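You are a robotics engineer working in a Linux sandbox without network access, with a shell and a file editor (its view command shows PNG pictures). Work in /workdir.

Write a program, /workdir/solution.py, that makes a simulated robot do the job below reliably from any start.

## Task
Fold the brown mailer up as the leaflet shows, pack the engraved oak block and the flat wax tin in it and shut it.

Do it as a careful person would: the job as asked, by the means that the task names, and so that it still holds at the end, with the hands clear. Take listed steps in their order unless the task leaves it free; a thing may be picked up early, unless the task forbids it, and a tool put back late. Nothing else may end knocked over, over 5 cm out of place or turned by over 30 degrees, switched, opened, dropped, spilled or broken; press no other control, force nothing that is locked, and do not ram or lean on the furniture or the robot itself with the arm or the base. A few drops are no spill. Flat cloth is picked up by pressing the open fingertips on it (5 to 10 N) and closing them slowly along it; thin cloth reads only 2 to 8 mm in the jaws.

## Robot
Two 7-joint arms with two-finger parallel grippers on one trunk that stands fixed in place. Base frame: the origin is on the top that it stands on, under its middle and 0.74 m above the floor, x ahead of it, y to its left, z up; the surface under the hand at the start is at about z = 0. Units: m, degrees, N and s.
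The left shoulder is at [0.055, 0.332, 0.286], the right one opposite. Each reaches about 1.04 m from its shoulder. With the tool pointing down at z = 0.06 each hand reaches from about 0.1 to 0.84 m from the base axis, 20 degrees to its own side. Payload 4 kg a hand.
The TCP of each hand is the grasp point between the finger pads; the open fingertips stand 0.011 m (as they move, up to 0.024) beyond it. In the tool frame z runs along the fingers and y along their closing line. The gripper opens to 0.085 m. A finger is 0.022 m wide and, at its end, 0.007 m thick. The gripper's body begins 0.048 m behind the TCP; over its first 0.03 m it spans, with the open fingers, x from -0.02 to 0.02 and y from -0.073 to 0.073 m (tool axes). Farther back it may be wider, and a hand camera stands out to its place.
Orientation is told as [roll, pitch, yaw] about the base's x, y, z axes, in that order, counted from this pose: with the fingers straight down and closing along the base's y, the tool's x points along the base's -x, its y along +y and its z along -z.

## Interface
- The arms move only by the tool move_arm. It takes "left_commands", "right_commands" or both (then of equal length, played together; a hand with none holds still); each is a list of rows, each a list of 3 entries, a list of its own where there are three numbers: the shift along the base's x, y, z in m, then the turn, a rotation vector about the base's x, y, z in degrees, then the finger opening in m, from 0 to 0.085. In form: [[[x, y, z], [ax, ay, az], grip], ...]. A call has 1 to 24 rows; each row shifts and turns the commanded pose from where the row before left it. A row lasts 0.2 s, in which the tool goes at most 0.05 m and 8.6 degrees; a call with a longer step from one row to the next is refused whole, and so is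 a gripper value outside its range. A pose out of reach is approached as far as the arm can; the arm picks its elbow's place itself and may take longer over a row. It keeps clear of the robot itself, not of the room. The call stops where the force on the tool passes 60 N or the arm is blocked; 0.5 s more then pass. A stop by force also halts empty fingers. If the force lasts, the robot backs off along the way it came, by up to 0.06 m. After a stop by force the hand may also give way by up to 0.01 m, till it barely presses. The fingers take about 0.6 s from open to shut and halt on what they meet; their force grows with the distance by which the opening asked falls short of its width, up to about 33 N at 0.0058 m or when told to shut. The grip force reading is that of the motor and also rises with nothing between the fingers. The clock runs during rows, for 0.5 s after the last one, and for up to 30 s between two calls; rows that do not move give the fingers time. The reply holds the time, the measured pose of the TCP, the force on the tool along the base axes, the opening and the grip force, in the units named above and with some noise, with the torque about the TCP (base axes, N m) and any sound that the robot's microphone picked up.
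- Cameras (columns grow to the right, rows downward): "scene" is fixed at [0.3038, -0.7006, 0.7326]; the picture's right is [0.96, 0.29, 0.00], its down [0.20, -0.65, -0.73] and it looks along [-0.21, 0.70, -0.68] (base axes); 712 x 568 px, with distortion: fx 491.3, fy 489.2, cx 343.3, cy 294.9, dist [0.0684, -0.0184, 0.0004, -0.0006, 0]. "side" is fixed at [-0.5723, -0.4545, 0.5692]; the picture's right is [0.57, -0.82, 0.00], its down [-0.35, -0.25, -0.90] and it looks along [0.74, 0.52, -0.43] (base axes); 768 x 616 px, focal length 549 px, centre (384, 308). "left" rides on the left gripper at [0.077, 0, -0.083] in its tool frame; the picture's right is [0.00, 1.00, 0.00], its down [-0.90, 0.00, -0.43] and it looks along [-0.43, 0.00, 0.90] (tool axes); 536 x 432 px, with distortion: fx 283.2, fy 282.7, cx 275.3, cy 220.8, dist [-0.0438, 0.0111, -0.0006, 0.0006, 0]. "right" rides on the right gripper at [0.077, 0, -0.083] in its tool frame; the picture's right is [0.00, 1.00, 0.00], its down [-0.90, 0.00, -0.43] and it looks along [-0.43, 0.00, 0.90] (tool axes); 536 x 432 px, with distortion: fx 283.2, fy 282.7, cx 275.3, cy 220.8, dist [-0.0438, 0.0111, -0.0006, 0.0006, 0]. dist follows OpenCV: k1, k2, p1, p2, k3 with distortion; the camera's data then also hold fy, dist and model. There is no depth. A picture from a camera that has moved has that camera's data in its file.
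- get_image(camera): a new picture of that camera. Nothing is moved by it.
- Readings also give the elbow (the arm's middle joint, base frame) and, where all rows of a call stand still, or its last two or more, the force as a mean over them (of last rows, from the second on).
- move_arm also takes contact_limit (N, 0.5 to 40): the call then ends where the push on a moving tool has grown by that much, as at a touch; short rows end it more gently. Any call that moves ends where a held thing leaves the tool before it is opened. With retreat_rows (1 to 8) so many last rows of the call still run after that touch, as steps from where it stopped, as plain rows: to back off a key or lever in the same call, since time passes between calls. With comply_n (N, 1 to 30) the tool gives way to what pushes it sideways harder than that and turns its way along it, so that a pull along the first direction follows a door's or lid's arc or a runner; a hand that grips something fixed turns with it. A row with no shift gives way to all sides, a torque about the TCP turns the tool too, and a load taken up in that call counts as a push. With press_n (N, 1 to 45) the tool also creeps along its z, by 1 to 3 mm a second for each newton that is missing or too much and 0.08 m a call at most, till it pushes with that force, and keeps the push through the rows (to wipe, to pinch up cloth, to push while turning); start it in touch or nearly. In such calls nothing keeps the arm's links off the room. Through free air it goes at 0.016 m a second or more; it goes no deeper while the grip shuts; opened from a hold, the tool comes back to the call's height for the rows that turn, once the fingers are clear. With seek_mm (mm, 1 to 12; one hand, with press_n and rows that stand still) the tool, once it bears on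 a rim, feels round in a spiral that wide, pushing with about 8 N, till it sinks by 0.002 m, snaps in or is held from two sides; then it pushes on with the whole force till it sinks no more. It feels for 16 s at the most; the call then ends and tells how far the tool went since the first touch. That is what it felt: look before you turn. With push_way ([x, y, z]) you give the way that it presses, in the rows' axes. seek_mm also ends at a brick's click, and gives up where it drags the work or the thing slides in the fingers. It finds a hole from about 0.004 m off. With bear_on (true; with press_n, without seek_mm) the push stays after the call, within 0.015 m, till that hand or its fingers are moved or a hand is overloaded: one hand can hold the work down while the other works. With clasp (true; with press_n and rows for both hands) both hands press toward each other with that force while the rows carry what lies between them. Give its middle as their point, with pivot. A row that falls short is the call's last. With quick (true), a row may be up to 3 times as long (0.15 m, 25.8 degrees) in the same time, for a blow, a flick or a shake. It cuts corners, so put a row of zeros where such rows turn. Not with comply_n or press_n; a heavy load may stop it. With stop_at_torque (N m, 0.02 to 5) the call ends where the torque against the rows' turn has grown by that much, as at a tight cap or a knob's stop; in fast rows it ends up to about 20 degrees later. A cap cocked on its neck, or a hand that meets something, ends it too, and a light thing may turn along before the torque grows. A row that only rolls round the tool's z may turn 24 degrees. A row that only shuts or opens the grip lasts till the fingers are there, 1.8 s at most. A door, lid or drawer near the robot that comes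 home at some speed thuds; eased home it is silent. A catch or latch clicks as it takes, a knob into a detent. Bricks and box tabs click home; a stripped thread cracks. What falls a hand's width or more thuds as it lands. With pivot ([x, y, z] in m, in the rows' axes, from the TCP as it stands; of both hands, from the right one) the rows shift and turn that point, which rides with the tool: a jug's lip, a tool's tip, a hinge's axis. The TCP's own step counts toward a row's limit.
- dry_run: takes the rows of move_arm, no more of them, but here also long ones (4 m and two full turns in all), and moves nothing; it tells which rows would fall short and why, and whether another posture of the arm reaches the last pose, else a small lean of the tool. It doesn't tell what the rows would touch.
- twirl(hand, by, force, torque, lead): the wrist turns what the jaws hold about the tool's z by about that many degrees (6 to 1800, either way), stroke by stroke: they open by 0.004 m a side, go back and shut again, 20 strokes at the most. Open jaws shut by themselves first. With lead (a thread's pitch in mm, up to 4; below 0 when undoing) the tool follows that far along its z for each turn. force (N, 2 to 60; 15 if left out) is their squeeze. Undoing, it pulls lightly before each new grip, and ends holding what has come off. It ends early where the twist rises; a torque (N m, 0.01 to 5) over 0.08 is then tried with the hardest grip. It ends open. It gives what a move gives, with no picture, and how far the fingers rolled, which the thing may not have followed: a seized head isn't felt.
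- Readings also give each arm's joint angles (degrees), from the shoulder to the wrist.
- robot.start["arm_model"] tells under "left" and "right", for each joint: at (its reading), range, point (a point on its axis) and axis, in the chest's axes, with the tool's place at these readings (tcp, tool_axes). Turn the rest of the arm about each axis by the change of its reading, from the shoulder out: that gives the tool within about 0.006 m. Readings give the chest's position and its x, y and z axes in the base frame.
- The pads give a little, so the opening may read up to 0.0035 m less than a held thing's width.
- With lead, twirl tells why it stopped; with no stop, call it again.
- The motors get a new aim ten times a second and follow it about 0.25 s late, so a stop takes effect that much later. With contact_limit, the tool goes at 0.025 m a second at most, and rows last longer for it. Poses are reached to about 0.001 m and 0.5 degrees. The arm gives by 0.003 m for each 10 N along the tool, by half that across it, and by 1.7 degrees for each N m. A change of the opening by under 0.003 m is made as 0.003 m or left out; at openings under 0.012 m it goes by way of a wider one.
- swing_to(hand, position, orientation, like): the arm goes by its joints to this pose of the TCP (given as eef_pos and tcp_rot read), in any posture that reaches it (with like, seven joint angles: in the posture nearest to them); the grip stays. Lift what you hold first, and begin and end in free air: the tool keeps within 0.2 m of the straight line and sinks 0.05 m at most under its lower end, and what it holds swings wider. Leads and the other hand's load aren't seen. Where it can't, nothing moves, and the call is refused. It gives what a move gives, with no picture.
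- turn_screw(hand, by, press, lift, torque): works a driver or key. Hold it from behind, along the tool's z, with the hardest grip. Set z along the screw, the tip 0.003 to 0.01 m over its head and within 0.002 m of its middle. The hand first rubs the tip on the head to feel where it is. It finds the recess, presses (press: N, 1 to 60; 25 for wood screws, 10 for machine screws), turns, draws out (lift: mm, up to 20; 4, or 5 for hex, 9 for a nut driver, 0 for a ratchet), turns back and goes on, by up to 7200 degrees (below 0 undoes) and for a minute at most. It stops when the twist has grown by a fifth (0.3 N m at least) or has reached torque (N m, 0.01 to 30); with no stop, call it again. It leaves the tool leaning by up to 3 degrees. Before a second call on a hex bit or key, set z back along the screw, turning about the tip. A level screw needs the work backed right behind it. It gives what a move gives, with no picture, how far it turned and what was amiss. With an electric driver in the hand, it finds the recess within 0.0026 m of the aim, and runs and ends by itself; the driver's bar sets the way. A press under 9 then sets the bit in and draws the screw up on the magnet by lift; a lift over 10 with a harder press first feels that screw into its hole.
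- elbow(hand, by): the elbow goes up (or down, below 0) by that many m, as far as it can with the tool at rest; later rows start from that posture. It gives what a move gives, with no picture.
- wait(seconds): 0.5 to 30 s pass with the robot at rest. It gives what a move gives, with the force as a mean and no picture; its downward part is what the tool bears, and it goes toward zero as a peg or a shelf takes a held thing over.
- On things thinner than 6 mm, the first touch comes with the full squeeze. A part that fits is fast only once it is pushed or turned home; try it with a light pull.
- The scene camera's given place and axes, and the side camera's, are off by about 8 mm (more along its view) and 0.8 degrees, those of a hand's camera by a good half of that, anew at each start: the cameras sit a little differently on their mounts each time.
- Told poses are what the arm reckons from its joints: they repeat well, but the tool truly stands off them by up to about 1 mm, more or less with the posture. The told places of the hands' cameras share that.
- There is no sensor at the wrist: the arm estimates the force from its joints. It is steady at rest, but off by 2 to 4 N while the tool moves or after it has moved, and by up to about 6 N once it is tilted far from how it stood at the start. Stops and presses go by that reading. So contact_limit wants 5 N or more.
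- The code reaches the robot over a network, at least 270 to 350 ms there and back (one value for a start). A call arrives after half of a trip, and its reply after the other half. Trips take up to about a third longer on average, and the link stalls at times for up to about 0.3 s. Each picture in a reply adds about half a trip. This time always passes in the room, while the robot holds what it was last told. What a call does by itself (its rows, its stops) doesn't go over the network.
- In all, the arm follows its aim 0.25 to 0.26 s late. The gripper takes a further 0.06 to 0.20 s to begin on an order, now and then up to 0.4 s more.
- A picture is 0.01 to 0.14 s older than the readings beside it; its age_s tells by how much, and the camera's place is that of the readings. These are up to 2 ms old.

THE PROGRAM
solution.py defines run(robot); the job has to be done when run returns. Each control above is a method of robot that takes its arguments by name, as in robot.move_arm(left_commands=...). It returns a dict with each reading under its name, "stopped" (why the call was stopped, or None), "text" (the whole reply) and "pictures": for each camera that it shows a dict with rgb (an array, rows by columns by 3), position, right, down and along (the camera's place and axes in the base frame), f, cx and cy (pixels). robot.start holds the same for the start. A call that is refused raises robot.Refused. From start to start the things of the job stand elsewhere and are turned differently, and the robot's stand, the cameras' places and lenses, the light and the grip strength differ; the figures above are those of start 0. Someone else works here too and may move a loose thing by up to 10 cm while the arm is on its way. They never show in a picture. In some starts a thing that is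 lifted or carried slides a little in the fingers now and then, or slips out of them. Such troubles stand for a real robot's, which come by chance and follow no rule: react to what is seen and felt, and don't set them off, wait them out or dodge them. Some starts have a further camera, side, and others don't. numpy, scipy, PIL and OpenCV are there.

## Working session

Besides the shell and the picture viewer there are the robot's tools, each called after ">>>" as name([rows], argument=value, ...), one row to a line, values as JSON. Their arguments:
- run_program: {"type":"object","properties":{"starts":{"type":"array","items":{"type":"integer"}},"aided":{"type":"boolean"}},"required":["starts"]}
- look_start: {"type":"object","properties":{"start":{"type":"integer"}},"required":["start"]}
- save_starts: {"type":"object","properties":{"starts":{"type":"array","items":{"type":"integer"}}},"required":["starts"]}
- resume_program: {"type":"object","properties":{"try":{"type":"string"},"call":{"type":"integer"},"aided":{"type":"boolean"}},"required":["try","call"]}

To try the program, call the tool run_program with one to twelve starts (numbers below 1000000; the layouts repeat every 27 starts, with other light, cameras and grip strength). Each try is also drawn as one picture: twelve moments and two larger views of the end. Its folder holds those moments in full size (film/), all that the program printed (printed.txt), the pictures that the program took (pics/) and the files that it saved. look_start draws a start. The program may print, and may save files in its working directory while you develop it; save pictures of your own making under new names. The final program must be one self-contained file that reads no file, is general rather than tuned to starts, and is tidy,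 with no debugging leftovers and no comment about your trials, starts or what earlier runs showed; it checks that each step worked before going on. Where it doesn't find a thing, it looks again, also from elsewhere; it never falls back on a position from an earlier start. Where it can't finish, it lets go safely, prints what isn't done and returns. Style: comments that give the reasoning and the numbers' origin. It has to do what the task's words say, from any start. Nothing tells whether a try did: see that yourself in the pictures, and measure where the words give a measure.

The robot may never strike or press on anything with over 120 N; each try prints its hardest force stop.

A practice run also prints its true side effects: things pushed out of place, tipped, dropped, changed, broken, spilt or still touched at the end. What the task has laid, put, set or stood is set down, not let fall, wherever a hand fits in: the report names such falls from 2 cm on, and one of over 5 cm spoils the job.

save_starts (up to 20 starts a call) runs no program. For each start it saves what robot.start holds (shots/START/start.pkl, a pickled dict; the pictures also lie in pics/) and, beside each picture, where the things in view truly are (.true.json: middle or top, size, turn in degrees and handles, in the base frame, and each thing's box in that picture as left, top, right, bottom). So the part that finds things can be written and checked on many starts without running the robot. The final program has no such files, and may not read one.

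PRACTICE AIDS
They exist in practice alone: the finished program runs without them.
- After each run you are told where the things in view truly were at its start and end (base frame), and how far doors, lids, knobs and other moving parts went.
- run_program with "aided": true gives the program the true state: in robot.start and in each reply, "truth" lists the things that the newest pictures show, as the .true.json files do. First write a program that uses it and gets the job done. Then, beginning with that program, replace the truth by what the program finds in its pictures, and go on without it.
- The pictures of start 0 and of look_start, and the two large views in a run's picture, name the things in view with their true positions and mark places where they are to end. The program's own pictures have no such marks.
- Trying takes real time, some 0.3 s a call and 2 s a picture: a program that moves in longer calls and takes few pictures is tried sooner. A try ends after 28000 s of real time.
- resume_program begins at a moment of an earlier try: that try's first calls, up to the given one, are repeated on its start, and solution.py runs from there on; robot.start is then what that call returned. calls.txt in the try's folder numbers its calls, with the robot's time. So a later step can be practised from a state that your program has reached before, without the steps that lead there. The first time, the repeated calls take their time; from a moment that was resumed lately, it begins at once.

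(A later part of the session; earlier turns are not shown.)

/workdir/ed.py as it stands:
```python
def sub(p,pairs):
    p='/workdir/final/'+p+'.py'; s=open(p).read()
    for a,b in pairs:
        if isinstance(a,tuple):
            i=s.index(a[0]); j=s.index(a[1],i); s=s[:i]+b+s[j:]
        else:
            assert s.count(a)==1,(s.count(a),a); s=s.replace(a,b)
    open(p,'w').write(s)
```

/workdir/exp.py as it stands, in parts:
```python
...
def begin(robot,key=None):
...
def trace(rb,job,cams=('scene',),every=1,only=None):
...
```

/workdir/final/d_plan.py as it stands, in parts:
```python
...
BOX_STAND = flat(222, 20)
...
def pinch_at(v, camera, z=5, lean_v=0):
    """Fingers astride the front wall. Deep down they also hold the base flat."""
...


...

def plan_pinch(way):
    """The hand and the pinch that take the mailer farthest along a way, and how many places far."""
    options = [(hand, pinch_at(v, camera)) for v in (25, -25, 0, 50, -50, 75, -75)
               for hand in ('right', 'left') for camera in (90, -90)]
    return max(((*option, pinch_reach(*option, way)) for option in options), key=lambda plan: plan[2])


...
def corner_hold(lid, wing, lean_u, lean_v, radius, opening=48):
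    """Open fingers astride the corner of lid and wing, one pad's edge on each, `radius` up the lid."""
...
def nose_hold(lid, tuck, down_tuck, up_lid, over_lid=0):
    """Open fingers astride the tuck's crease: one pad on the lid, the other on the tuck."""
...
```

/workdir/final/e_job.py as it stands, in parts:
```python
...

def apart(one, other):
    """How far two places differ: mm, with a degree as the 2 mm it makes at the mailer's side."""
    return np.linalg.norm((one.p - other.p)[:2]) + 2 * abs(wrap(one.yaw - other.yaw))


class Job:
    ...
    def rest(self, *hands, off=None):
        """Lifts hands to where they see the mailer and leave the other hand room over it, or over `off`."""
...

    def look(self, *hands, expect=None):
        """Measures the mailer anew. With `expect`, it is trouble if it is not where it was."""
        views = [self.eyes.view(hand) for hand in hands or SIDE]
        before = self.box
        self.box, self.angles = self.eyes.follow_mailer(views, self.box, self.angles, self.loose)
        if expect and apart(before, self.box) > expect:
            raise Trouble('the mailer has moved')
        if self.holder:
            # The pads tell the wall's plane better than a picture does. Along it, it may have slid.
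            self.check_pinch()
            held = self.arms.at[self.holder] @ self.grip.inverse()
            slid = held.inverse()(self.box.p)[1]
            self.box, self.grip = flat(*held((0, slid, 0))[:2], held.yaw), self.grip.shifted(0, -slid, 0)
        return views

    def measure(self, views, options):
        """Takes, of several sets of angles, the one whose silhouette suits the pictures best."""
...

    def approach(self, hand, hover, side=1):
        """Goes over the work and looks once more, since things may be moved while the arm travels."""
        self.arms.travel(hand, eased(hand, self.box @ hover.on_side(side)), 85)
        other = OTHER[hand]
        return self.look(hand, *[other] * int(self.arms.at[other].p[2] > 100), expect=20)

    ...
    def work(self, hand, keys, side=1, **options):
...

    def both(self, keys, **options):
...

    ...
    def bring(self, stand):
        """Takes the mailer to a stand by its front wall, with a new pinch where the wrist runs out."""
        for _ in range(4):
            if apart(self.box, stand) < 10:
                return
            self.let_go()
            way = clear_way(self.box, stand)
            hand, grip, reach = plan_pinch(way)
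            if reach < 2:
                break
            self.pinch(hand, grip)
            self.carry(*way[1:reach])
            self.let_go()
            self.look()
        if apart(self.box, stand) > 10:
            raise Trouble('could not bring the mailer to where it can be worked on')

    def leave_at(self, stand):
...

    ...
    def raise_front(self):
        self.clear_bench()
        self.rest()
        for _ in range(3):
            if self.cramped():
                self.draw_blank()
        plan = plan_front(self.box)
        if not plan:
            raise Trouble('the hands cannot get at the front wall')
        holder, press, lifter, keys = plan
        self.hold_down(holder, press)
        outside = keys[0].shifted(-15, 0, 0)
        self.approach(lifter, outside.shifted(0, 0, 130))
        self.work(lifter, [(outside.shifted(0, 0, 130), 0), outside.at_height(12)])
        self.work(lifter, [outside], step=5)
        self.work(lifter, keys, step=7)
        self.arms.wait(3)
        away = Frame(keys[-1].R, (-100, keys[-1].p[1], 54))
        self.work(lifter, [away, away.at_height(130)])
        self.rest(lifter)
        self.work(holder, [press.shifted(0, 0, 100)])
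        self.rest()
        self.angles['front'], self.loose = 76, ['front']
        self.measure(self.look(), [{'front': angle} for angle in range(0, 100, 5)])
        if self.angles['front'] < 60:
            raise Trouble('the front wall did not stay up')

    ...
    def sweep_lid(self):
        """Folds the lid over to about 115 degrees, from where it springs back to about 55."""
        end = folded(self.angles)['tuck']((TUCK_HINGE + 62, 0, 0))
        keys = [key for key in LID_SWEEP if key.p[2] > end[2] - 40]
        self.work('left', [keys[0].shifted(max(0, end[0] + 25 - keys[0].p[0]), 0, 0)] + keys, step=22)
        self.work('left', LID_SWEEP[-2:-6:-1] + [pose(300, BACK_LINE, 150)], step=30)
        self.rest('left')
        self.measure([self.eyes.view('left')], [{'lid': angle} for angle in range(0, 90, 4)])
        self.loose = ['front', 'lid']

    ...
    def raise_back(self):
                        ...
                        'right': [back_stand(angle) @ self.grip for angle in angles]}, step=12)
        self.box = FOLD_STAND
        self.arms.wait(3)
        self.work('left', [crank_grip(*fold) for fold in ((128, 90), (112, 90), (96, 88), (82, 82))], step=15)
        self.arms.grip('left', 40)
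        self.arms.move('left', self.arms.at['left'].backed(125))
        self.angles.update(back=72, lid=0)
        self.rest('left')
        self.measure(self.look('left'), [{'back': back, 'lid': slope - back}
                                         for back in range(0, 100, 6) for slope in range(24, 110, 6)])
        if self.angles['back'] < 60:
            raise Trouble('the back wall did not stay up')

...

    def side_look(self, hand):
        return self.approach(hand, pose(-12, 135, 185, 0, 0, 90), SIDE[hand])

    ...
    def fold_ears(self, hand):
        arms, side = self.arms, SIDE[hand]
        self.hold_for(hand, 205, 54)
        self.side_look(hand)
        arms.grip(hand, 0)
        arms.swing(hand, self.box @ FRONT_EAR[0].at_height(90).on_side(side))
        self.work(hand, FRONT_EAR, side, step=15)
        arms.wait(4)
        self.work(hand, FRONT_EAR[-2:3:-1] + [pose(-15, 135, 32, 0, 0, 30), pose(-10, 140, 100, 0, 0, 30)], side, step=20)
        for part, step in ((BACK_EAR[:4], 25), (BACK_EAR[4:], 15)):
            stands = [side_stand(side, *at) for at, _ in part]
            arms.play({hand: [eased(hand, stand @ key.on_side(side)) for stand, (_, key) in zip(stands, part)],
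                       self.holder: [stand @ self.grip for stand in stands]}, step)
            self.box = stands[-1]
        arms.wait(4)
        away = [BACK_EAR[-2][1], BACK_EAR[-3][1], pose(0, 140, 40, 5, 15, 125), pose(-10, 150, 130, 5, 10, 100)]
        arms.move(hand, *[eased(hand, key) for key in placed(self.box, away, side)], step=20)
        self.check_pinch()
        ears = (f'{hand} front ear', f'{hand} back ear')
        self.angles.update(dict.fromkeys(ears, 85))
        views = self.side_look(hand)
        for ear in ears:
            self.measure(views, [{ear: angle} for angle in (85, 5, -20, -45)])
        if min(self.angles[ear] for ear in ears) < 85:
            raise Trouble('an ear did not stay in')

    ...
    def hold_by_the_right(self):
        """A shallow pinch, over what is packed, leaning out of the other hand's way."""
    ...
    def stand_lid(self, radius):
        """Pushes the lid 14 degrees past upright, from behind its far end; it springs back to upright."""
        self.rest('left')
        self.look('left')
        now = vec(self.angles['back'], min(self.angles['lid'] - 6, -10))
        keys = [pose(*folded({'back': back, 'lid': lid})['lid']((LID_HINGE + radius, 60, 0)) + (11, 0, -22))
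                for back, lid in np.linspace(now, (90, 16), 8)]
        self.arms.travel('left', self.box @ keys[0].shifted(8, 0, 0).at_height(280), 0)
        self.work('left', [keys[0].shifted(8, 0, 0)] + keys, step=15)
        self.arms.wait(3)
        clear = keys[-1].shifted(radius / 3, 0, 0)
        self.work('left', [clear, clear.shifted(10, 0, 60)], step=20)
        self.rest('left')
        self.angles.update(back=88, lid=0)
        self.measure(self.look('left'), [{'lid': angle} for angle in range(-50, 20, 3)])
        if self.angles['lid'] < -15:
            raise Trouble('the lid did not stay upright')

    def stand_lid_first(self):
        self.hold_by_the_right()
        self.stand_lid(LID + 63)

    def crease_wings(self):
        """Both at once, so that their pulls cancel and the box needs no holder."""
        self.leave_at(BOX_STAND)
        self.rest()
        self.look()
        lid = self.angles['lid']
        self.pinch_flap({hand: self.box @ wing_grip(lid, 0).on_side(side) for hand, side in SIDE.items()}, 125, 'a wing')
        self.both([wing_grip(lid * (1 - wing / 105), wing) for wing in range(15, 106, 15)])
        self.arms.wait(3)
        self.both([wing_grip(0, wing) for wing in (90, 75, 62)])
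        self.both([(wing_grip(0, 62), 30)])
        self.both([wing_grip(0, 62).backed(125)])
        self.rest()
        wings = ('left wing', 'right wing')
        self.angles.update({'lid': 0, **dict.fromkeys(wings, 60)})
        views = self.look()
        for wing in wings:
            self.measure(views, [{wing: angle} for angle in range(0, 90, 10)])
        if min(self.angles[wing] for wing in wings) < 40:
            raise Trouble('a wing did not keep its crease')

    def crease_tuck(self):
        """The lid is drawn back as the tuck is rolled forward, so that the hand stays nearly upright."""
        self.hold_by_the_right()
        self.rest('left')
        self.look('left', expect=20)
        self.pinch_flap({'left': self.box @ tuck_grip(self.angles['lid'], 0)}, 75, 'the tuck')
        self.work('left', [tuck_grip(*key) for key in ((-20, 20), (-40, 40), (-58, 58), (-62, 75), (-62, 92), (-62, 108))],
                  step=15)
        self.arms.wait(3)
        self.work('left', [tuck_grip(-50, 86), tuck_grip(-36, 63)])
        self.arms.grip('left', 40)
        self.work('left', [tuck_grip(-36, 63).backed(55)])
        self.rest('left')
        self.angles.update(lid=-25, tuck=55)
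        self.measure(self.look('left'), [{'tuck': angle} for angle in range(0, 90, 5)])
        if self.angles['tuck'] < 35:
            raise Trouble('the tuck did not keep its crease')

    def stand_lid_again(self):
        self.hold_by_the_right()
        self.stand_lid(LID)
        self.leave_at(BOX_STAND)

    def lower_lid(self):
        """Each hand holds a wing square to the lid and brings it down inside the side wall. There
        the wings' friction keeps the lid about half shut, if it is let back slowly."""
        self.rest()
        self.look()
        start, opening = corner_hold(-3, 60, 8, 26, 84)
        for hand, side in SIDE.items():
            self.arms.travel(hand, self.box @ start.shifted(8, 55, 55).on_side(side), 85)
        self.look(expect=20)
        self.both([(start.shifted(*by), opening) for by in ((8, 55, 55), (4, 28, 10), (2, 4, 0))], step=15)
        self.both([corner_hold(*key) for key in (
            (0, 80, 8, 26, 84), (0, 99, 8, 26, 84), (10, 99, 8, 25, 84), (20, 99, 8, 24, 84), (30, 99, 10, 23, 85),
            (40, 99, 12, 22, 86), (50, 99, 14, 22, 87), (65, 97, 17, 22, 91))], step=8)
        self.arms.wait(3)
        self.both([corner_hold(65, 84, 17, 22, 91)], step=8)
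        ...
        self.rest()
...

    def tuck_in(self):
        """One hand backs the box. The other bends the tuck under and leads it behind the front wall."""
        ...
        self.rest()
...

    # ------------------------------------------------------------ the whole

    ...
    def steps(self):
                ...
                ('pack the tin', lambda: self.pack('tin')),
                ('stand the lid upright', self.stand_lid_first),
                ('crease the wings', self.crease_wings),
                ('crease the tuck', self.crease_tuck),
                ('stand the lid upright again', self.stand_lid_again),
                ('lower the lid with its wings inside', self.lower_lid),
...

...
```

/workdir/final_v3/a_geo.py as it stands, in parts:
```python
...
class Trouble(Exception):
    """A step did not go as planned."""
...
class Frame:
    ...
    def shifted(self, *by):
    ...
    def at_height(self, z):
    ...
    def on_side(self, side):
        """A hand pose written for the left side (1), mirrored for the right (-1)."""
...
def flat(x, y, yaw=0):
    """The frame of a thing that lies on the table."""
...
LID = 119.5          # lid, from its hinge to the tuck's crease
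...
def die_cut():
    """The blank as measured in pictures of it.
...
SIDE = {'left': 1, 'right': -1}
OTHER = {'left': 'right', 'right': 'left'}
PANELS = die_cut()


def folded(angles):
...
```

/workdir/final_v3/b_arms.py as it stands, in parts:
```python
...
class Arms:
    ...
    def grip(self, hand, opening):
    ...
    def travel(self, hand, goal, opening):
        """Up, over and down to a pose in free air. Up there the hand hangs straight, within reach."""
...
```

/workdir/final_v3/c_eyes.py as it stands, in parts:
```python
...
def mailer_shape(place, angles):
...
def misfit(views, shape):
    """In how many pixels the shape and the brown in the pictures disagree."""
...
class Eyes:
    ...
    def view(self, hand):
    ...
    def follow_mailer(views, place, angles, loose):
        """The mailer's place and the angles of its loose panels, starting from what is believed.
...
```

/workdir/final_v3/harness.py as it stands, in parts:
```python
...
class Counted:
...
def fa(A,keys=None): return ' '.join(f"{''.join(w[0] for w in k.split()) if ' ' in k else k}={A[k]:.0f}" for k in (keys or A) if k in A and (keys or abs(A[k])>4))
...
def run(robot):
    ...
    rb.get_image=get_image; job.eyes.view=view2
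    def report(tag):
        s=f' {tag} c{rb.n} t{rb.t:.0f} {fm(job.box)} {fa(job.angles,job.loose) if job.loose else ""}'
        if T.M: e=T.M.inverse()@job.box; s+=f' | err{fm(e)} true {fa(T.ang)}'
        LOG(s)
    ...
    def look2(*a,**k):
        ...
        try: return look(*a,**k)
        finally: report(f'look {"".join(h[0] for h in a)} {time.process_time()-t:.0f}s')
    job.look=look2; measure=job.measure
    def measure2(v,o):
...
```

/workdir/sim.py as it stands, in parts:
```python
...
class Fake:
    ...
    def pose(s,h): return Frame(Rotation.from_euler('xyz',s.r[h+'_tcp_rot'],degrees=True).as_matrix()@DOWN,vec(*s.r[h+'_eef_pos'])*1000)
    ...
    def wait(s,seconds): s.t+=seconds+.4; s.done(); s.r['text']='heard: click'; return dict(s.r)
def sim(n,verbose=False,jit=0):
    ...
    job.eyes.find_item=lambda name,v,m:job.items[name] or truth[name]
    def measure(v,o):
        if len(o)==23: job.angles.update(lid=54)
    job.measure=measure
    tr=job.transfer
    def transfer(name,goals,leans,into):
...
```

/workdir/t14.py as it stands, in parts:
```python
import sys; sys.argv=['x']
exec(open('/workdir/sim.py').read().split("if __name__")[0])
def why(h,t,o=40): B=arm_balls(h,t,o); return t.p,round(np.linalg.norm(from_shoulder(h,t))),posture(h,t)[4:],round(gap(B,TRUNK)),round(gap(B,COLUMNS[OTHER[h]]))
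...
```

View /workdir/runs/071_start13/film.png

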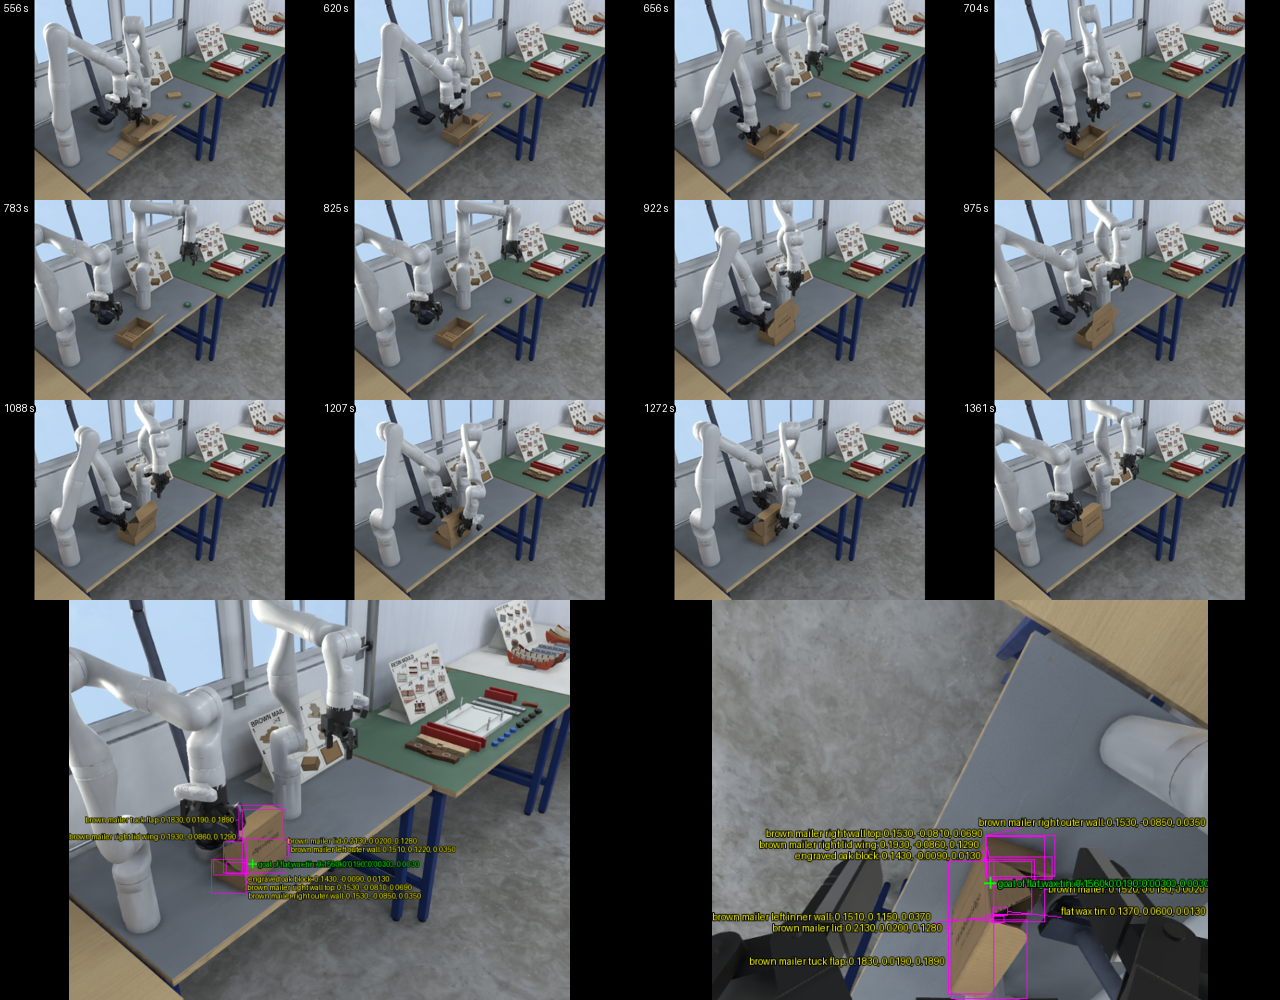

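```bash
cd /workdir; awk '/^def run/,0' runs/047_start0/solution.py; tail -40 runs/047_start0/printed.txt | cut -c1-200; grep -n -A14 "def nose\|def straddle" runs/047_start0/solution.py | head -60
```

```text
def run(robot):
  try:
    r=Rig(robot); T=Truth(r); M=flat(212.3,20,0); t=53
    r.go('left',M,(69,20,40),aim(15,0,0))
    p,R,g=front_key(45,70,48,92,4)
    r.grip('right',g); r.swing('right',M@Frame(R,p+(0,0,50))); st(r,M,'right'); short(T,'ready'); robot.wait(seconds=.5)
    for K in([(45,70,48,92,4),(44,80,48,92,4),(43,92,48,90,4)],[(42,105,47,84,3),(41,118,46,80,0)],[(32,118,40,78)],[(26,114,34,78),(20,108,26,80)],[(15,104,17,84)]):
        r.path('right',M,[front_key(*k) for k in K],step=10); st(r,M,'right'); short(T,str(K[-1]))
    p,R,g=front_key(15,104,17,84); r.go('right',M,p-8*R[:,1]*np.sign(R[0,1]),g=g+16); r.go('right',M,p+(-12,0,30),step=5); short(T,'free'); robot.wait(seconds=.5)
    r.go('right',M,(-30,0,150),aim(-10,0,90),0); r.go('right',M,(-30,0,69),step=12); st(r,M,'right'); robot.wait(seconds=4); short(T,'pressed')
    r.go('right',M,(-30,0,150)); short(T,'free'); r.go('left',M,(95,20,150)); robot.wait(seconds=10); short(T,'later')
  except Exception as e: print('ERR',repr(e)[-700:])
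 r 637.0 [-32.9   0.8 177.9] F [-0.7 -0.1 -2.1] g 68.0 0 q [74, 15, 1, 110, 3, 54, 14]  
ready [211.8  19.9] 0 {'lid': 42.0, 'wingL': 88.0, 'wingR': 88.0, 'tuck': 53.2, 'front': 90.0, 'back': 91.1}
 r 641.3 [-28.   -0.1 119.3] F [-0.8 -0.2  1.8] g 61.2 1 q [99, 21, 17, 120, 19, 39, -9]  
(43, 92, 48, 90, 4) [212.2  19.9] 0 {'lid': 45.3, 'wingL': 88.1, 'wingR': 88.1, 'tuck': 92.7, 'front': 90.0, 'back': 91.1}
 r 643.1 [-19.    0.5 110.6] F [-2.6 -0.9  2.6] g 45.5 1 q [107, 24, 21, 122, 27, 38, -19]  
(41, 118, 46, 80, 0) [212.   20.2] 0 {'lid': 47.3, 'wingL': 88.2, 'wingR': 88.2, 'tuck': 118.3, 'front': 90.0, 'back': 91.1}
 r 645.5 [-23.2   0.4 101. ] F [-1.2 -0.1  4.7] g 44.9 3 q [108, 26, 22, 122, 28, 36, -22]  
(32, 118, 40, 78) [212.2  19.9] 0 {'lid': 54.6, 'wingL': 88.3, 'wingR': 88.3, 'tuck': 118.4, 'front': 90.0, 'back': 91.1}
 r 647.9 [-32.1   0.2  89.8] F [ 1.2 -1.1  1.8] g 43.1 5 q [101, 25, 17, 122, 22, 34, -14] stopped in row 2 (right hand): the held thing left the tool; the commanded pose is now the measured one 
(20, 108, 26, 80) [211.2  19.9] 0 {'lid': 66.2, 'wingL': 88.6, 'wingR': 88.6, 'tuck': 111.2, 'front': 90.0, 'back': 91.1}
 r 650.0 [-36.2  -0.3  86.9] F [ 1.4 -0.9  3.9] g 37.2 7 q [94, 24, 12, 121, 17, 34, -6]  
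(15, 104, 17, 84) [209.2  19.4] 0 {'lid': 71.4, 'wingL': 88.7, 'wingR': 88.7, 'tuck': 117.5, 'front': 90.0, 'back': 91.1}
free [210.2  19.2] 0 {'lid': 71.6, 'wingL': 88.7, 'wingR': 88.7, 'tuck': 102.8, 'front': 89.8, 'back': 90.9}
 r 660.4 [-30.4  -0.6  69.4] F [-0.5  0.4  1.7] g 0.0 27 q [86, 26, 9, 122, 12, 31, 2]  
pressed [210.4  19.4] 0 {'lid': 90.0, 'wingL': 89.1, 'wingR': 89.1, 'tuck': 89.7, 'front': 89.4, 'back': 91.0}
free [210.2  19.4] 0 {'lid': 90.0, 'wingL': 89.1, 'wingR': 89.1, 'tuck': 89.7, 'front': 89.4, 'back': 91.0}
later [210.4  19.4] 0 {'lid': 90.0, 'wingL': 89.1, 'wingR': 89.1, 'tuck': 89.7, 'front': 89.4, 'back': 91.0}
```

```bash
cd /workdir; ls runs/071_start13/film; sed -n 444,470p runs/071_start13/calls.txt | tr '\n' ';'; python3 - <<'EOF'
import cv2,glob
f=sorted(glob.glob('/workdir/runs/071_start13/film/*'))
im=[cv2.imread(x) for x in f[9:11]]
import numpy as np
cv2.imwrite('/workdir/v/a.png',np.hstack([cv2.resize(i[170:470,150:450],None,fx=2.2,fy=2.2,interpolation=cv2.INTER_CUBIC) for i in im]))
EOF
awk '/^def run/,0' runs/046_start0/solution.py | head -20; grep -n -A10 "def front_key" runs/047_start0/solution.py
```

```text
00_556s.png
01_620s.png
02_656s.png
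03_704s.png
04_783s.png
05_825s.png
06_922s.png
07_975s.png
08_1088s.png
09_1207s.png
10_1272s.png
11_1361s.png
444 1180.5 s get_image;445 1183.9 s swing_to;446 1186.1 s swing_to;447 1186.4 s get_image;448 1187.0 s get_image;449 1190.1 s move_arm;450 1191.4 s move_arm;451 1197.7 s swing_to;452 1200.0 s swing_to;453 1203.7 s move_arm;454 1205.2 s move_arm;455 1207.4 s move_arm;456 1208.7 s move_arm;457 1210.3 s move_arm;458 1212.6 s move_arm;459 1217.5 s wait;460 1218.9 s move_arm;461 1220.7 s move_arm;462 1222.5 s swing_to;463 1223.8 s move_arm;464 1226.6 s swing_to;465 1229.3 s swing_to;466 1231.1 s move_arm;467 1237.4 s swing_to;468 1237.8 s get_image;469 1238.4 s get_image;470 1240.7 s get_image;def run(robot):
  try:
    r=Rig(robot); T=Truth(r); M=flat(212.3,20,0); t=53
    r.go('left',M,(75,20,40),aim(15,0,0))
    p,R,g=front_key(45,70,48,92,4)
    r.grip('right',g); r.swing('right',M@Frame(R,p+(0,0,50))); st(r,M,'right'); short(T,'ready'); robot.wait(seconds=.5)
    for K in([(45,70,48,92,4)],[(44,80,48,92,4)],[(43,92,48,90,4)],[(42,103,47,84,3),(41,113,46,80,0)],[(32,113,40,78)],[(26,108,34,78),(20,104,28,80)]):
        r.path('right',M,[front_key(*k) for k in K],step=10); st(r,M,'right'); short(T,str(K[-1]))
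    p,R,g=front_key(20,104,28,80); r.go('right',M,p+(-8,0,0),g=g+16); r.go('right',M,p+(-8,0,30),step=5); short(T,'free'); robot.wait(seconds=.5)
    r.go('right',M,(-30,0,150),aim(-10,0,90),0); r.go('right',M,(-30,0,69),step=12); st(r,M,'right'); robot.wait(seconds=4); short(T,'pressed')
    r.go('right',M,(-30,0,150)); short(T,'free'); r.go('left',M,(95,20,150)); robot.wait(seconds=10); short(T,'later')
  except Exception as e: print('ERR',repr(e)[-700:])
309:def front_key(e,t,d,g):
310-    R=aim(-22,0,90); P=panel_frames(dict(TRAY,lid=90-e,tuck=t))['tuck']; n=-P.R[:,2]; y=R[:,1]*np.sign(R[0,1])
311-    return P((248+d,0,0))+y*(g/2+7*(n@y>0))-R[:,2]*(tip_len(g)-24),R,g
312:def front_key(e,t,d,rad,gap=0):
313-    F=panel_frames(dict(TRAY,lid=90-e,tuck=t))
314-    A=F['lid']((128.5+rad,0,-gap)); B=F['tuck']((248+d,0,0)); y=unit(A-B)
315-    g=np.linalg.norm(A-B); z=vec(y[2],0,-y[0])
316-    if F['tuck'].R[:,2]@y<0: B=B+7*y; g-=7
317-    return (A+B)/2-z*(tip_len(g)-24),axes(z,(0,1,0)),g
318-def run(robot):
319-  try:
320-    r=Rig(robot); T=Truth(r); M=flat(212.3,20,0); t=53
321-    r.go('left',M,(69,20,40),aim(15,0,0))
322-    p,R,g=front_key(45,70,48,92,4)
```

View /workdir/v/a.png

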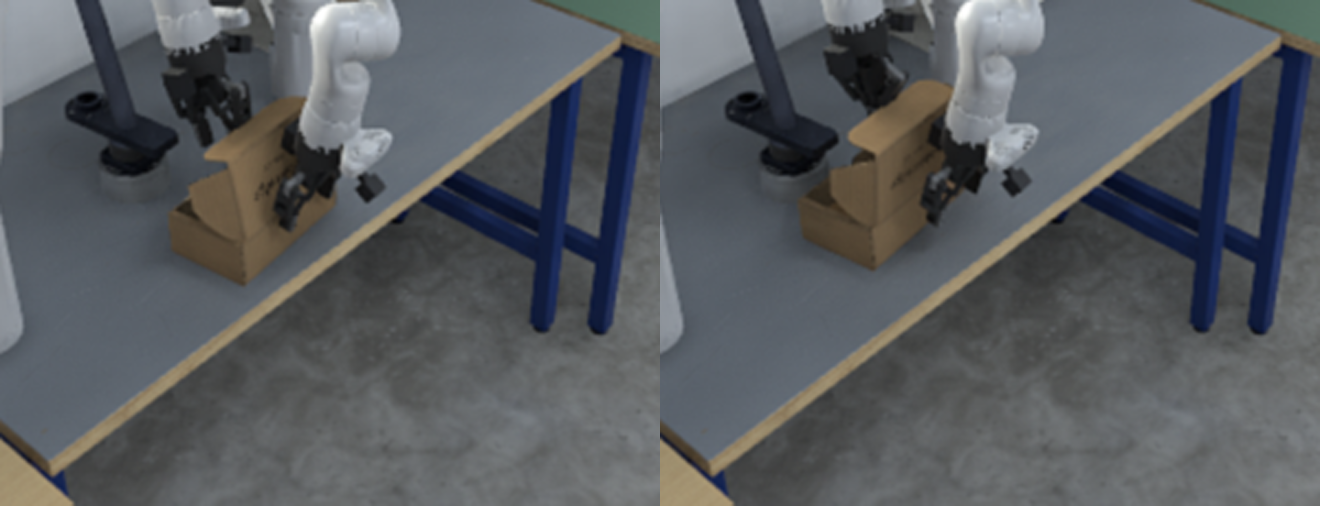

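```bash
cd /workdir; cat > x1.py <<'EOF'
def run(robot):
    rb,job,a=begin(robot)
    trace(rb,job,('scene',),only=('lid','tuck','front','wing'))
    try: job.tuck_in()
    except Trouble as e: print(e)
EOF
python3 exp.py x1.py 071_start13:15; sed -n 441,444p runs/071_start13/calls.txt
```

```text
441 1177.2 s move_arm
442 1179.5 s swing_to
443 1179.9 s get_image
444 1180.5 s get_image
```

>>> resume_program(try="071_start13", call=444, aided=true)

```text
start 13: the program ran to its end; ended at 1261 s after 55 calls; force stops 0; side effects: none; picture: runs/072_start13/film.png
truly, at the start (base frame, m): brown mailer middle [0.171, 0.139, 0.002], turned 103.0 degrees; engraved oak block middle [0.059, -0.208, 0.01], turned 34.0 degrees; brown mailer inside top [0.167, 0.139, 0.003], turned 103.0 degrees; flat wax tin middle [0.314, 0.508, 0.01], turned 35.0 degrees; brown mailer left front ear middle [0.292, 0.037, 0.002], turned to -0.0 degrees (shut 90.0, open 0.0); brown mailer left wall top middle [0.211, -0.03, 0.002], turned to 0.0 degrees (shut 90.0, open 0.0); brown mailer left outer wall middle [0.203, 0.006, 0.002], turned to 0.0 degrees (shut 90.0, open 0.0); brown mailer left inner wall middle [0.22, -0.065, 0.002], turned to 0.0 degrees (shut 90.0, open 0.0); brown mailer front wall middle [0.263, 0.162, 0.002], turned to 0.0 degrees (shut 90.0, open 0.0); brown mailer left back ear middle [0.109, -0.006, 0.002], turned to 0.0 degrees (shut 90.0, open 0.0); brown mailer right front ear middle [0.232, 0.285, 0.002], turned to -0.0 degrees (shut 90.0, open 0.0); brown mailer back wall middle [0.078, 0.117, 0.002], turned to -0.0 degrees (shut 90.0, open 0.0); brown mailer right outer wall middle [0.139, 0.273, 0.002], turned to 0.0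 degrees (shut 90.0, open 0.0); brown mailer left lid wing middle [0.014, -0.018, 0.002], turned to 0.0 degrees (shut 90.0, open 0.0); brown mailer right wall top middle [0.13, 0.309, 0.002], turned to 0.0 degrees (shut 90.0, open 0.0)
truly, at the end (base frame, m): brown mailer middle [0.195, 0.021, 0.002], turned -90.0 degrees; engraved oak block middle [0.186, -0.007, 0.013], turned -179.0 degrees; brown mailer inside top [0.199, 0.021, 0.003], turned -90.0 degrees; flat wax tin middle [0.183, 0.062, 0.013], turned 81.0 degrees; brown mailer left lid wing middle [0.233, 0.127, 0.129], turned to 57.9 degrees (shut 90.0, open 0.0); brown mailer right lid wing middle [0.235, -0.083, 0.129], turned to 59.5 degrees (shut 90.0, open 0.0); brown mailer tuck flap middle [0.224, 0.022, 0.189], turned to 86.8 degrees (shut 90.0, open 0.0); brown mailer lid middle [0.256, 0.022, 0.128], turned to 2.1 degrees (shut 90.0, open 0.0); brown mailer left wall top middle [0.194, 0.122, 0.069], turned to 81.8 degrees (shut 90.0, open 0.0); brown mailer right wall top middle [0.195, -0.079, 0.069], turned to 80.3 degrees (shut 90.0, open 0.0); brown mailer left outer wall middle [0.194, 0.125, 0.035], turned to 89.6 degrees (shut 90.0, open 0.0); brown mailer left inner wall middle [0.194, 0.118, 0.037], turned to 97.5 degrees (shut 90.0, open 0.0); brown mailer right outer wall middle [0.195, -0.082, 0.035], turned to 89.7 degrees (shut 90.0, open 0.0); brown mailer back wall middle [0.257, 0.022, 0.035], turned to 89.3 degrees (shut 90.0, open 0.0); brown mailer front wall middle [0.133, 0.021, 0.035], turned to 90.0 degrees (shut 90.0, open 0.0)
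truly, parts that move: brown mailer left front ear turns from 90 (shut) to 0 (open) degrees: -0 at the start, -0 to -0 on the way, -0 at the end; brown mailer left wall top turns from 90 (shut) to 0 (open) degrees: 0 at the start, 0 to 81.8 on the way, 81.8 at the end; brown mailer left outer wall turns from 90 (shut) to 0 (open) degrees: 0 at the start, 0 to 89.6 on the way, 89.6 at the end; brown mailer left inner wall turns from 90 (shut) to 0 (open) degrees: 0 at the start, 0 to 97.7 on the way, 97.5 at the end; brown mailer front wall turns from 90 (shut) to 0 (open) degrees: 0 at the start, 0 to 90.2 on the way, 90 at the end; brown mailer left back ear turns from 90 (shut) to 0 (open) degrees: 0 at the start, 0 to 89.6 on the way, 89.6 at the end; brown mailer right front ear turns from 90 (shut) to 0 (open) degrees: -0 at the start, -0 to 89.6 on the way, 89.6 at the end; brown mailer back wall turns from 90 (shut) to 0 (open) degrees: -0 at the start, -0 to 91.1 on the way, 89.3 at the end
the lid did not stay shut
```

```bash
cd /workdir; cat runs/072_start13/log.txt | cut -c1-250
```

```text
1 c6 l[82 19 45] F[ 1 -2  3] g79 (213.8,21.4,0.0) front=90 lw=88 lid=43 rw=88 tuck=49
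2 c8 l[70 19 41] F[ 0 -1  3] g79 (210.4,21.4,0.0) front=90 lw=86 lid=29 rw=86 tuck=49
3 c10 l[69 19 40] F[ 0 -1  2] g79 (210.4,21.4,0.0) front=90 lw=86 lid=29 rw=86 tuck=49
4 c14 l[70 19 40] F[ 0 -1  2] g79 r[-33  -2 129] F[-3  1  4] g69 (210.4,21.4,0.0) front=90 lw=58 lid=13 rw=68 tuck=136
5 c16 l[70 19 40] F[ 1 -1  2] g79 r[-31  -2 125] F[-3  0  4] g65 (210.4,21.4,0.0) front=90 lw=58 lid=11 rw=60 tuck=136
6 c18 l[70 19 40] F[ 1 -1  2] g79 r[-27  -2 119] F[-2 -1  3] g61 (210.4,21.4,0.0) front=90 lw=58 lid=11 rw=60 tuck=137
7 c20 l[70 19 40] F[ 1 -1  2] g79 r[-22  -1 114] F[-4  1  4] g56 (210.4,21.4,0.0) front=90 lw=58 lid=12 rw=60 tuck=143
8 c22 l[70 19 40] F[ 1 -1  2] g79 r[-17  -2 110] F[-3  0  3] g47 (210.4,21.4,0.0) front=90 lw=58 lid=11 rw=60 tuck=143
9 c24 l[70 19 40] F[ 1 -1  2] g79 r[-22  -1  99] F[-3  0  2] g44 (210.2,21.2,0.0) front=90 lw=58 lid=9 rw=60 tuck=123
10 c26 l[70 19 40] F[ 1 -1  2] g79 r[-27  -2  94] F[-2 -1  3] g44 (210.2,21.2,0.0) front=90 lw=58 lid=11 rw=60 tuck=122
11 c28 l[70 19 40] F[ 0 -1  2] g79 r[-32  -1  89] F[-2  0  3] g44 (210.2,21.2,0.0) front=90 lw=58 lid=13 rw=60 tuck=125
12 c30 l[70 19 40] F[ 0 -1  2] g79 r[-37  -2  86] F[-2 -1  3] g38 (210.2,21.2,0.0) front=90 lw=58 lid=13 rw=60 tuck=128
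13 c32 l[70 19 40] F[ 0 -1  2] g79 r[-44  -2  84] F[-2  0  2] g54 (210.2,21.2,0.0) front=90 lw=58 lid=11 rw=60 tuck=126
14 c34 l[70 19 40] F[ 1 -1  2] g79 r[-48  -2 117] F[-1  0  1] g54 (210.2,21.2,0.0) front=90 lw=58 lid=10 rw=60 tuck=99
15 c36 l[107  18  40] F[9 0 0] g79 r[  0   0 151] F[-9 -1  1] g52 (176.8,20.0,2.0) front=90 lw=58 lid=-17 rw=60 tuck=95
16 c38 l[104  18  40] F[ 0 -1  3] g79 r[  4  -2 151] F[-2  1  2] g0 (176.6,21.0,1.0) front=90 lw=58 lid=-5 rw=60 tuck=93
17 c40 l[103  18  40] F[ 0 -1  3] g79 r[ 3 -2 70] F[-2  0  3] g0 (177.6,21.0,1.0) front=90 lw=58 lid=4 rw=60 tuck=150
18 c43 l[86 19 40] F[ 0 -1  4] g79 r[-14  -2 151] F[-1 -1  1] g0 (194.6,21.4,0.0) front=90 lw=58 lid=2 rw=60 tuck=90
19 c45 l[111  19 150] F[ 0 -1  2] g79 r[-14  -2 150] F[-1 -1  1] g0 (194.6,21.4,0.0) front=90 lw=58 lid=2 rw=60 tuck=90
20 c48 r[-14  -2 150] F[-1 -1  1] g0 (194.6,21.4,0.0) front=90 lw=58 lid=2 rw=60 tuck=90
21 c52 (194.6,21.4,0.0) front=90 lw=58 lid=2 rw=60 tuck=87
```

```bash
cd /workdir; cp -r final final_v4; cat > e8.py <<'EOF'
from ed import sub
sub('d_plan',[("def plan_pinch(way):","def plan_pinch(way, z):"),("[(hand, pinch_at(v, camera)) for v in","[(hand, pinch_at(v, camera, z)) for v in")])
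sub('e_job',[
(("    def look(self, *hands, expect=None):","        if expect and apart"),
'''    def look(self, *hands, expect=None, choices=()):
        """Measures the mailer anew. With `expect`, it is trouble if it is not where it was.

        Each of the `choices` lists sets of angles that some panels may have, the likeliest first."""
        views = [self.eyes.view(hand) for hand in hands or SIDE]
        before = self.box
        self.choose(views, choices)
        self.box, self.angles = self.eyes.follow_mailer(views, self.box, self.angles, self.loose)
'''),
(("        return views\n\n    def measure(","    def approach("),
'''        self.choose(views, choices)

    def choose(self, views, choices):
        """Takes the angles with which the silhouette suits the pictures best."""
        for options in choices:
            self.angles = min(({**self.angles, **option} for option in options),
                              key=lambda angles: misfit(views, mailer_shape(self.box, angles)))

'''),
("def approach(self, hand, hover, side=1):","def approach(self, hand, hover, side=1, choices=()):"),
("        return self.look(hand, *[other] * int(self.arms.at[other].p[2] > 100), expect=20)","        self.look(hand, *[other] * int(self.arms.at[other].p[2] > 100), expect=20, choices=choices)"),
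("plan_pinch(way)\n","plan_pinch(way, 5 if len(self.items) == 2 else 35)   # over what is packed\n"),
("self.measure(self.look(), [{'front': angle} for angle in range(0, 100, 5)])","self.look(choices=[angles_of('front', range(0, 100, 5))])"),
("self.measure([self.eyes.view('left')], [{'lid': angle} for angle in range(0, 90, 4)])","self.choose([self.eyes.view('left')], [angles_of('lid', range(0, 90, 4))])"),
("""        self.measure(self.look('left'), [{'back': back, 'lid': slope - back}
                                         for back in range(0, 100, 6) for slope in range(24, 110, 6)])""",
"""        self.look('left', choices=[[{'back': back, 'lid': slope - back}
                                    for back in range(0, 100, 6) for slope in range(24, 110, 6)]])"""),
("""        self.measure(self.look('left'), [{'back': back, 'lid': slope - back}
                                         for back in range(40, 96, 4) for slope in range(24, 100, 6)])""",
"""        self.look('left', choices=[[{'back': back, 'lid': slope - back}
                                    for back in range(40, 96, 4) for slope in range(24, 100, 6)]])"""),
("""    def side_look(self, hand):
        return self.approach(hand, pose(-12, 135, 185, 0, 0, 90), SIDE[hand])""","""    def side_look(self, hand, *choices):
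        self.approach(hand, pose(-12, 135, 185, 0, 0, 90), SIDE[hand], choices)"""),
(("        views = self.side_look(hand)\n","        if min(self.angles[ear]"),
"""        self.side_look(hand, *[angles_of(ear, (85, 5, -20, -45)) for ear in ears])
"""),
("self.measure(self.look('left'), [{'lid': angle} for angle in range(-50, 20, 3)])","self.look('left', choices=[angles_of('lid', range(-50, 20, 3))])"),
(("        views = self.look()\n        for wing in wings:","        if min(self.angles[wing]"),
"""        self.look(choices=[angles_of(wing, range(0, 90, 10)) for wing in wings])
"""),
("self.measure(self.look('left'), [{'tuck': angle} for angle in range(0, 90, 5)])","self.look('left', choices=[angles_of('tuck', range(0, 90, 5))])"),
(("    def lower_lid(self):","    # ------------------------------------------------------------ the whole"),
'''    def look_at_lid(self):
        """From 30 degrees on the wings reach down inside the side walls; above that they spring out."""
        self.rest()
        self.look(choices=[[{'lid': lid, 'tuck': tuck, **dict.fromkeys(WINGS, 88 if lid >= 30 else 60)}
                            for lid in range(90, -21, -3) for tuck in (90, 70, 50)]])

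    def lower_lid(self):
        """Each hand holds a wing square to the lid and brings it down inside the side wall. There
        the wings' friction keeps the lid about half shut, if it is let back slowly."""
        self.leave_at(BOX_STAND)
        self.look_at_lid()
        lid = np.clip(self.angles['lid'] - 3, -6, 15)
        start, opening = corner_hold(lid, 60, 8, 26, 84)
        for hand, side in SIDE.items():
            self.arms.travel(hand, self.box @ start.shifted(8, 55, 55).on_side(side), 85)
        self.look(expect=20)
        self.both([(start.shifted(*by), opening) for by in ((8, 55, 55), (4, 28, 10), (2, 4, 0))], step=15)
        self.both([corner_hold(*key) for key in (
            (lid + 3, 80, 8, 26, 84), (lid + 3, 99, 8, 26, 84), (20, 99, 8, 24, 84), (30, 99, 10, 23, 85),
            (40, 99, 12, 22, 86), (50, 99, 14, 22, 87), (65, 97, 17, 22, 91))], step=8)
        self.arms.wait(3)
        self.both([corner_hold(65, 84, 17, 22, 91)], step=8)
        self.both([corner_hold(lid, 84, 15, 22, 91) for lid in range(58, 29, -7)], step=3)
        last = corner_hold(30, 84, 15, 22, 91)[0]
        self.both([last.shifted(15, 60, 15), last.shifted(15, 80, 60)], step=20)
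        self.box = self.box @ flat(-9, 0)   # the push on the lid slides the box
        self.look_at_lid()
        if self.angles['lid'] < 33:
            raise Trouble('the wings did not stay inside the walls')

    def tuck_in(self):
        """One hand backs the box. The other bends the tuck under and leads it behind the front wall."""
        if self.angles['lid'] < 33:
            self.lower_lid()
        # A jolt would let the lid slip up, so the box is not touched till a pad is over the lid.
        self.approach('left', pose(108, 20, 140, 12, 0, 0))
        self.work('left', [(pose(92, 20, 45, 15, 0, 0), 80), pose(80, 20, 40, 15, 0, 0)], step=15)
        first, opening = nose_hold(min(45, self.angles['lid'] - 3), 62, 46, 94, 4)
        self.arms.travel('right', self.box @ first.shifted(0, 0, 50), opening)
        self.work('right', [first, nose_hold(45, 70, 48, 92, 4)], step=10)
        self.work('left', [pose(69, 20, 40, 15, 0, 0)], step=3)
        keys = [nose_hold(*key) for key in (
            (46, 80, 48, 92, 4), (47, 92, 48, 90, 4), (48, 105, 47, 84, 3), (49, 118, 46, 80),
            (58, 118, 40, 78), (64, 114, 34, 78), (70, 108, 26, 80), (75, 104, 17, 84))]
        self.work('right', keys, step=10)
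        last, opening = keys[-1]
        self.work('right', [(last.shifted(*(-8 * last.R[:, 1])), opening + 16)])
        self.work('right', [last.shifted(-12, 0, 30)], step=5)
        over = pose(-30, 0, 150, -10, 0, 90)
        self.work('right', [over])
        self.arms.grip('right', 0)
        self.work('right', [over.at_height(69)], step=12)
        self.arms.wait(4)
        self.work('right', [over])
        self.work('left', [pose(95, 20, 150, 15, 0, 0)])
        self.look_at_lid()
        if self.angles['lid'] < 85 or self.angles['tuck'] < 90:
            raise Trouble('the lid did not stay shut')

'''),
("        wings = ('left wing', 'right wing')\n",""),("dict.fromkeys(wings, 60)","dict.fromkeys(WINGS, 60)"),("for wing in wings])","for wing in WINGS])"),("for wing in wings) < 40","for wing in WINGS) < 40"),
(("    def stand_lid_first(self):","    def crease_wings"),""),
(("    def stand_lid_again(self):","    def look_at_lid"),""),
("        self.rest('left')\n        self.look('left')\n        now =","        self.hold_by_the_right()\n        self.rest('left')\n        self.look('left')\n        now ="),
("self.stand_lid_first)","lambda: self.stand_lid(LID + 63))"),("self.stand_lid_again)","lambda: self.stand_lid(LID))"),
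("def apart(one, other):",'''def angles_of(panel, angles):
    return [{panel: angle} for angle in angles]


def apart(one, other):'''),
])
sub('a_geo',[("PANELS = die_cut()\n","PANELS = die_cut()\nWINGS = ('left wing', 'right wing')\n")])
sub('harness',[(("    job.look=look2; measure","    def fi2"),"""    job.look=look2; fi=job.eyes.find_item
"""),
("""        finally: report(f'look {"".join(h[0] for h in a)} {time.process_time()-t:.0f}s')""","""        finally: report(f'look {"".join(h[0] for h in a)} {time.process_time()-t:.0f}s '+' '.join('['+fa(job.angles,list(o[0]))+'|'+fa(T.ang,list(o[0]))+']' for o in k.get('choices',())))"""),
("true {fa(T.ang)}'","true {fa(T.ang,[k for k in T.ang if abs(T.ang[k]-last.get(k,0))>2.5] or [0])}'; last.update({k:x for k,x in T.ang.items() if abs(x-last.get(k,0))>2.5})"),
("    def report(tag):","    last={}\n    def report(tag):")])
EOF
python3 e8.py; python3 - <<'EOF'
s=open('/workdir/sim.py').read()
a=s.index("    def measure(v,o):"); b=s.index("    tr=job.transfer")
s=s[:a]+'''    def choose(v,ch):
        for o in ch:
            if len(o)==23: job.angles.update(lid=54)
            if len(o)>100 and 'tuck' in o[0]: job.angles.update({'lid':44 if rb.step.startswith('lower') and job.box.p[0]<216 else 90 if rb.step.startswith('tuck') else 0,'tuck':90 if rb.step.startswith('tuck') else 50})
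    job.choose=choose
'''+s[b:]
open('/workdir/sim.py','w').write(s)
EOF
python3 sim.py 13 | cut -c1-200; python3 exp.py x1.py 071_start13:15
```

```text
13 (171.0,139.4,-167.0) block>[160. 568.] pr25 pr-45 pl45 pr-45 block>box tin>box pr-55 pr-55 876 cpu5
('crease the back wall', 'l', 'wall') (0, 13, array([259., 214.,  36.])) 1
('fold in the left ears', 'r', 'trunk') (-10, 13, array([124.,  23.,   5.])) 1
('crease the tuck', 'l', 'other') (-7, 13, array([359.,  85., 144.])) 1
```

>>> resume_program(try="071_start13", call=444, aided=true)

```text
start 13: the program ran to its end; ended at 1264 s after 59 calls; force stops 0; side effects: none; picture: runs/073_start13/film.png
truly, at the start (base frame, m): brown mailer middle [0.171, 0.139, 0.002], turned 103.0 degrees; engraved oak block middle [0.059, -0.208, 0.01], turned 34.0 degrees; brown mailer inside top [0.167, 0.139, 0.003], turned 103.0 degrees; flat wax tin middle [0.314, 0.508, 0.01], turned 35.0 degrees; brown mailer left front ear middle [0.292, 0.037, 0.002], turned to -0.0 degrees (shut 90.0, open 0.0); brown mailer left wall top middle [0.211, -0.03, 0.002], turned to 0.0 degrees (shut 90.0, open 0.0); brown mailer left outer wall middle [0.203, 0.006, 0.002], turned to 0.0 degrees (shut 90.0, open 0.0); brown mailer left inner wall middle [0.22, -0.065, 0.002], turned to 0.0 degrees (shut 90.0, open 0.0); brown mailer front wall middle [0.263, 0.162, 0.002], turned to 0.0 degrees (shut 90.0, open 0.0); brown mailer left back ear middle [0.109, -0.006, 0.002], turned to 0.0 degrees (shut 90.0, open 0.0); brown mailer right front ear middle [0.232, 0.285, 0.002], turned to -0.0 degrees (shut 90.0, open 0.0); brown mailer back wall middle [0.078, 0.117, 0.002], turned to -0.0 degrees (shut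 90.0, open 0.0); brown mailer right outer wall middle [0.139, 0.273, 0.002], turned to 0.0 degrees (shut 90.0, open 0.0); brown mailer left lid wing middle [0.014, -0.018, 0.002], turned to 0.0 degrees (shut 90.0, open 0.0); brown mailer right wall top middle [0.13, 0.309, 0.002], turned to 0.0 degrees (shut 90.0, open 0.0)
truly, at the end (base frame, m): brown mailer middle [0.208, 0.021, 0.002], turned -90.0 degrees; brown mailer left wall top middle [0.208, 0.121, 0.069], turned to 81.8 degrees (shut 90.0, open 0.0); brown mailer right wall top middle [0.209, -0.079, 0.069], turned to 79.4 degrees (shut 90.0, open 0.0); brown mailer left lid wing middle [0.205, 0.113, 0.051], turned to 88.9 degrees (shut 90.0, open 0.0); brown mailer left outer wall middle [0.208, 0.124, 0.035], turned to 89.6 degrees (shut 90.0, open 0.0); brown mailer right lid wing middle [0.206, -0.072, 0.051], turned to 88.9 degrees (shut 90.0, open 0.0); brown mailer right outer wall middle [0.209, -0.083, 0.035], turned to 89.7 degrees (shut 90.0, open 0.0); brown mailer lid middle [0.209, 0.021, 0.076], turned to 82.3 degrees (shut 90.0, open 0.0); brown mailer back wall middle [0.269, 0.021, 0.035], turned to 90.8 degrees (shut 90.0, open 0.0); brown mailer tuck flap middle [0.15, 0.02, 0.053], turned to 96.5 degrees (shut 90.0, open 0.0); brown mailer front wall middle [0.147, 0.02, 0.035], turned to 89.8 degrees (shut 90.0, open 0.0)
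truly, parts that move: brown mailer left front ear turns from 90 (shut) to 0 (open) degrees: -0 at the start, -0 to -0 on the way, -0 at the end; brown mailer left wall top turns from 90 (shut) to 0 (open) degrees: 0 at the start, 0 to 81.8 on the way, 81.8 at the end; brown mailer left outer wall turns from 90 (shut) to 0 (open) degrees: 0 at the start, 0 to 89.6 on the way, 89.6 at the end; brown mailer left inner wall turns from 90 (shut) to 0 (open) degrees: 0 at the start, 0 to 97.5 on the way, 97.5 at the end; brown mailer front wall turns from 90 (shut) to 0 (open) degrees: 0 at the start, 0 to 90 on the way, 89.8 at the end; brown mailer left back ear turns from 90 (shut) to 0 (open) degrees: 0 at the start, 0 to 0 on the way, 0 at the end; brown mailer right front ear turns from 90 (shut) to 0 (open) degrees: -0 at the start, -0 to -0 on the way, -0 at the end; brown mailer back wall turns from 90 (shut) to 0 (open) degrees: -0 at the start, -0 to 91.1 on the way, 90.8 at the end
the lid did not stay shut
```

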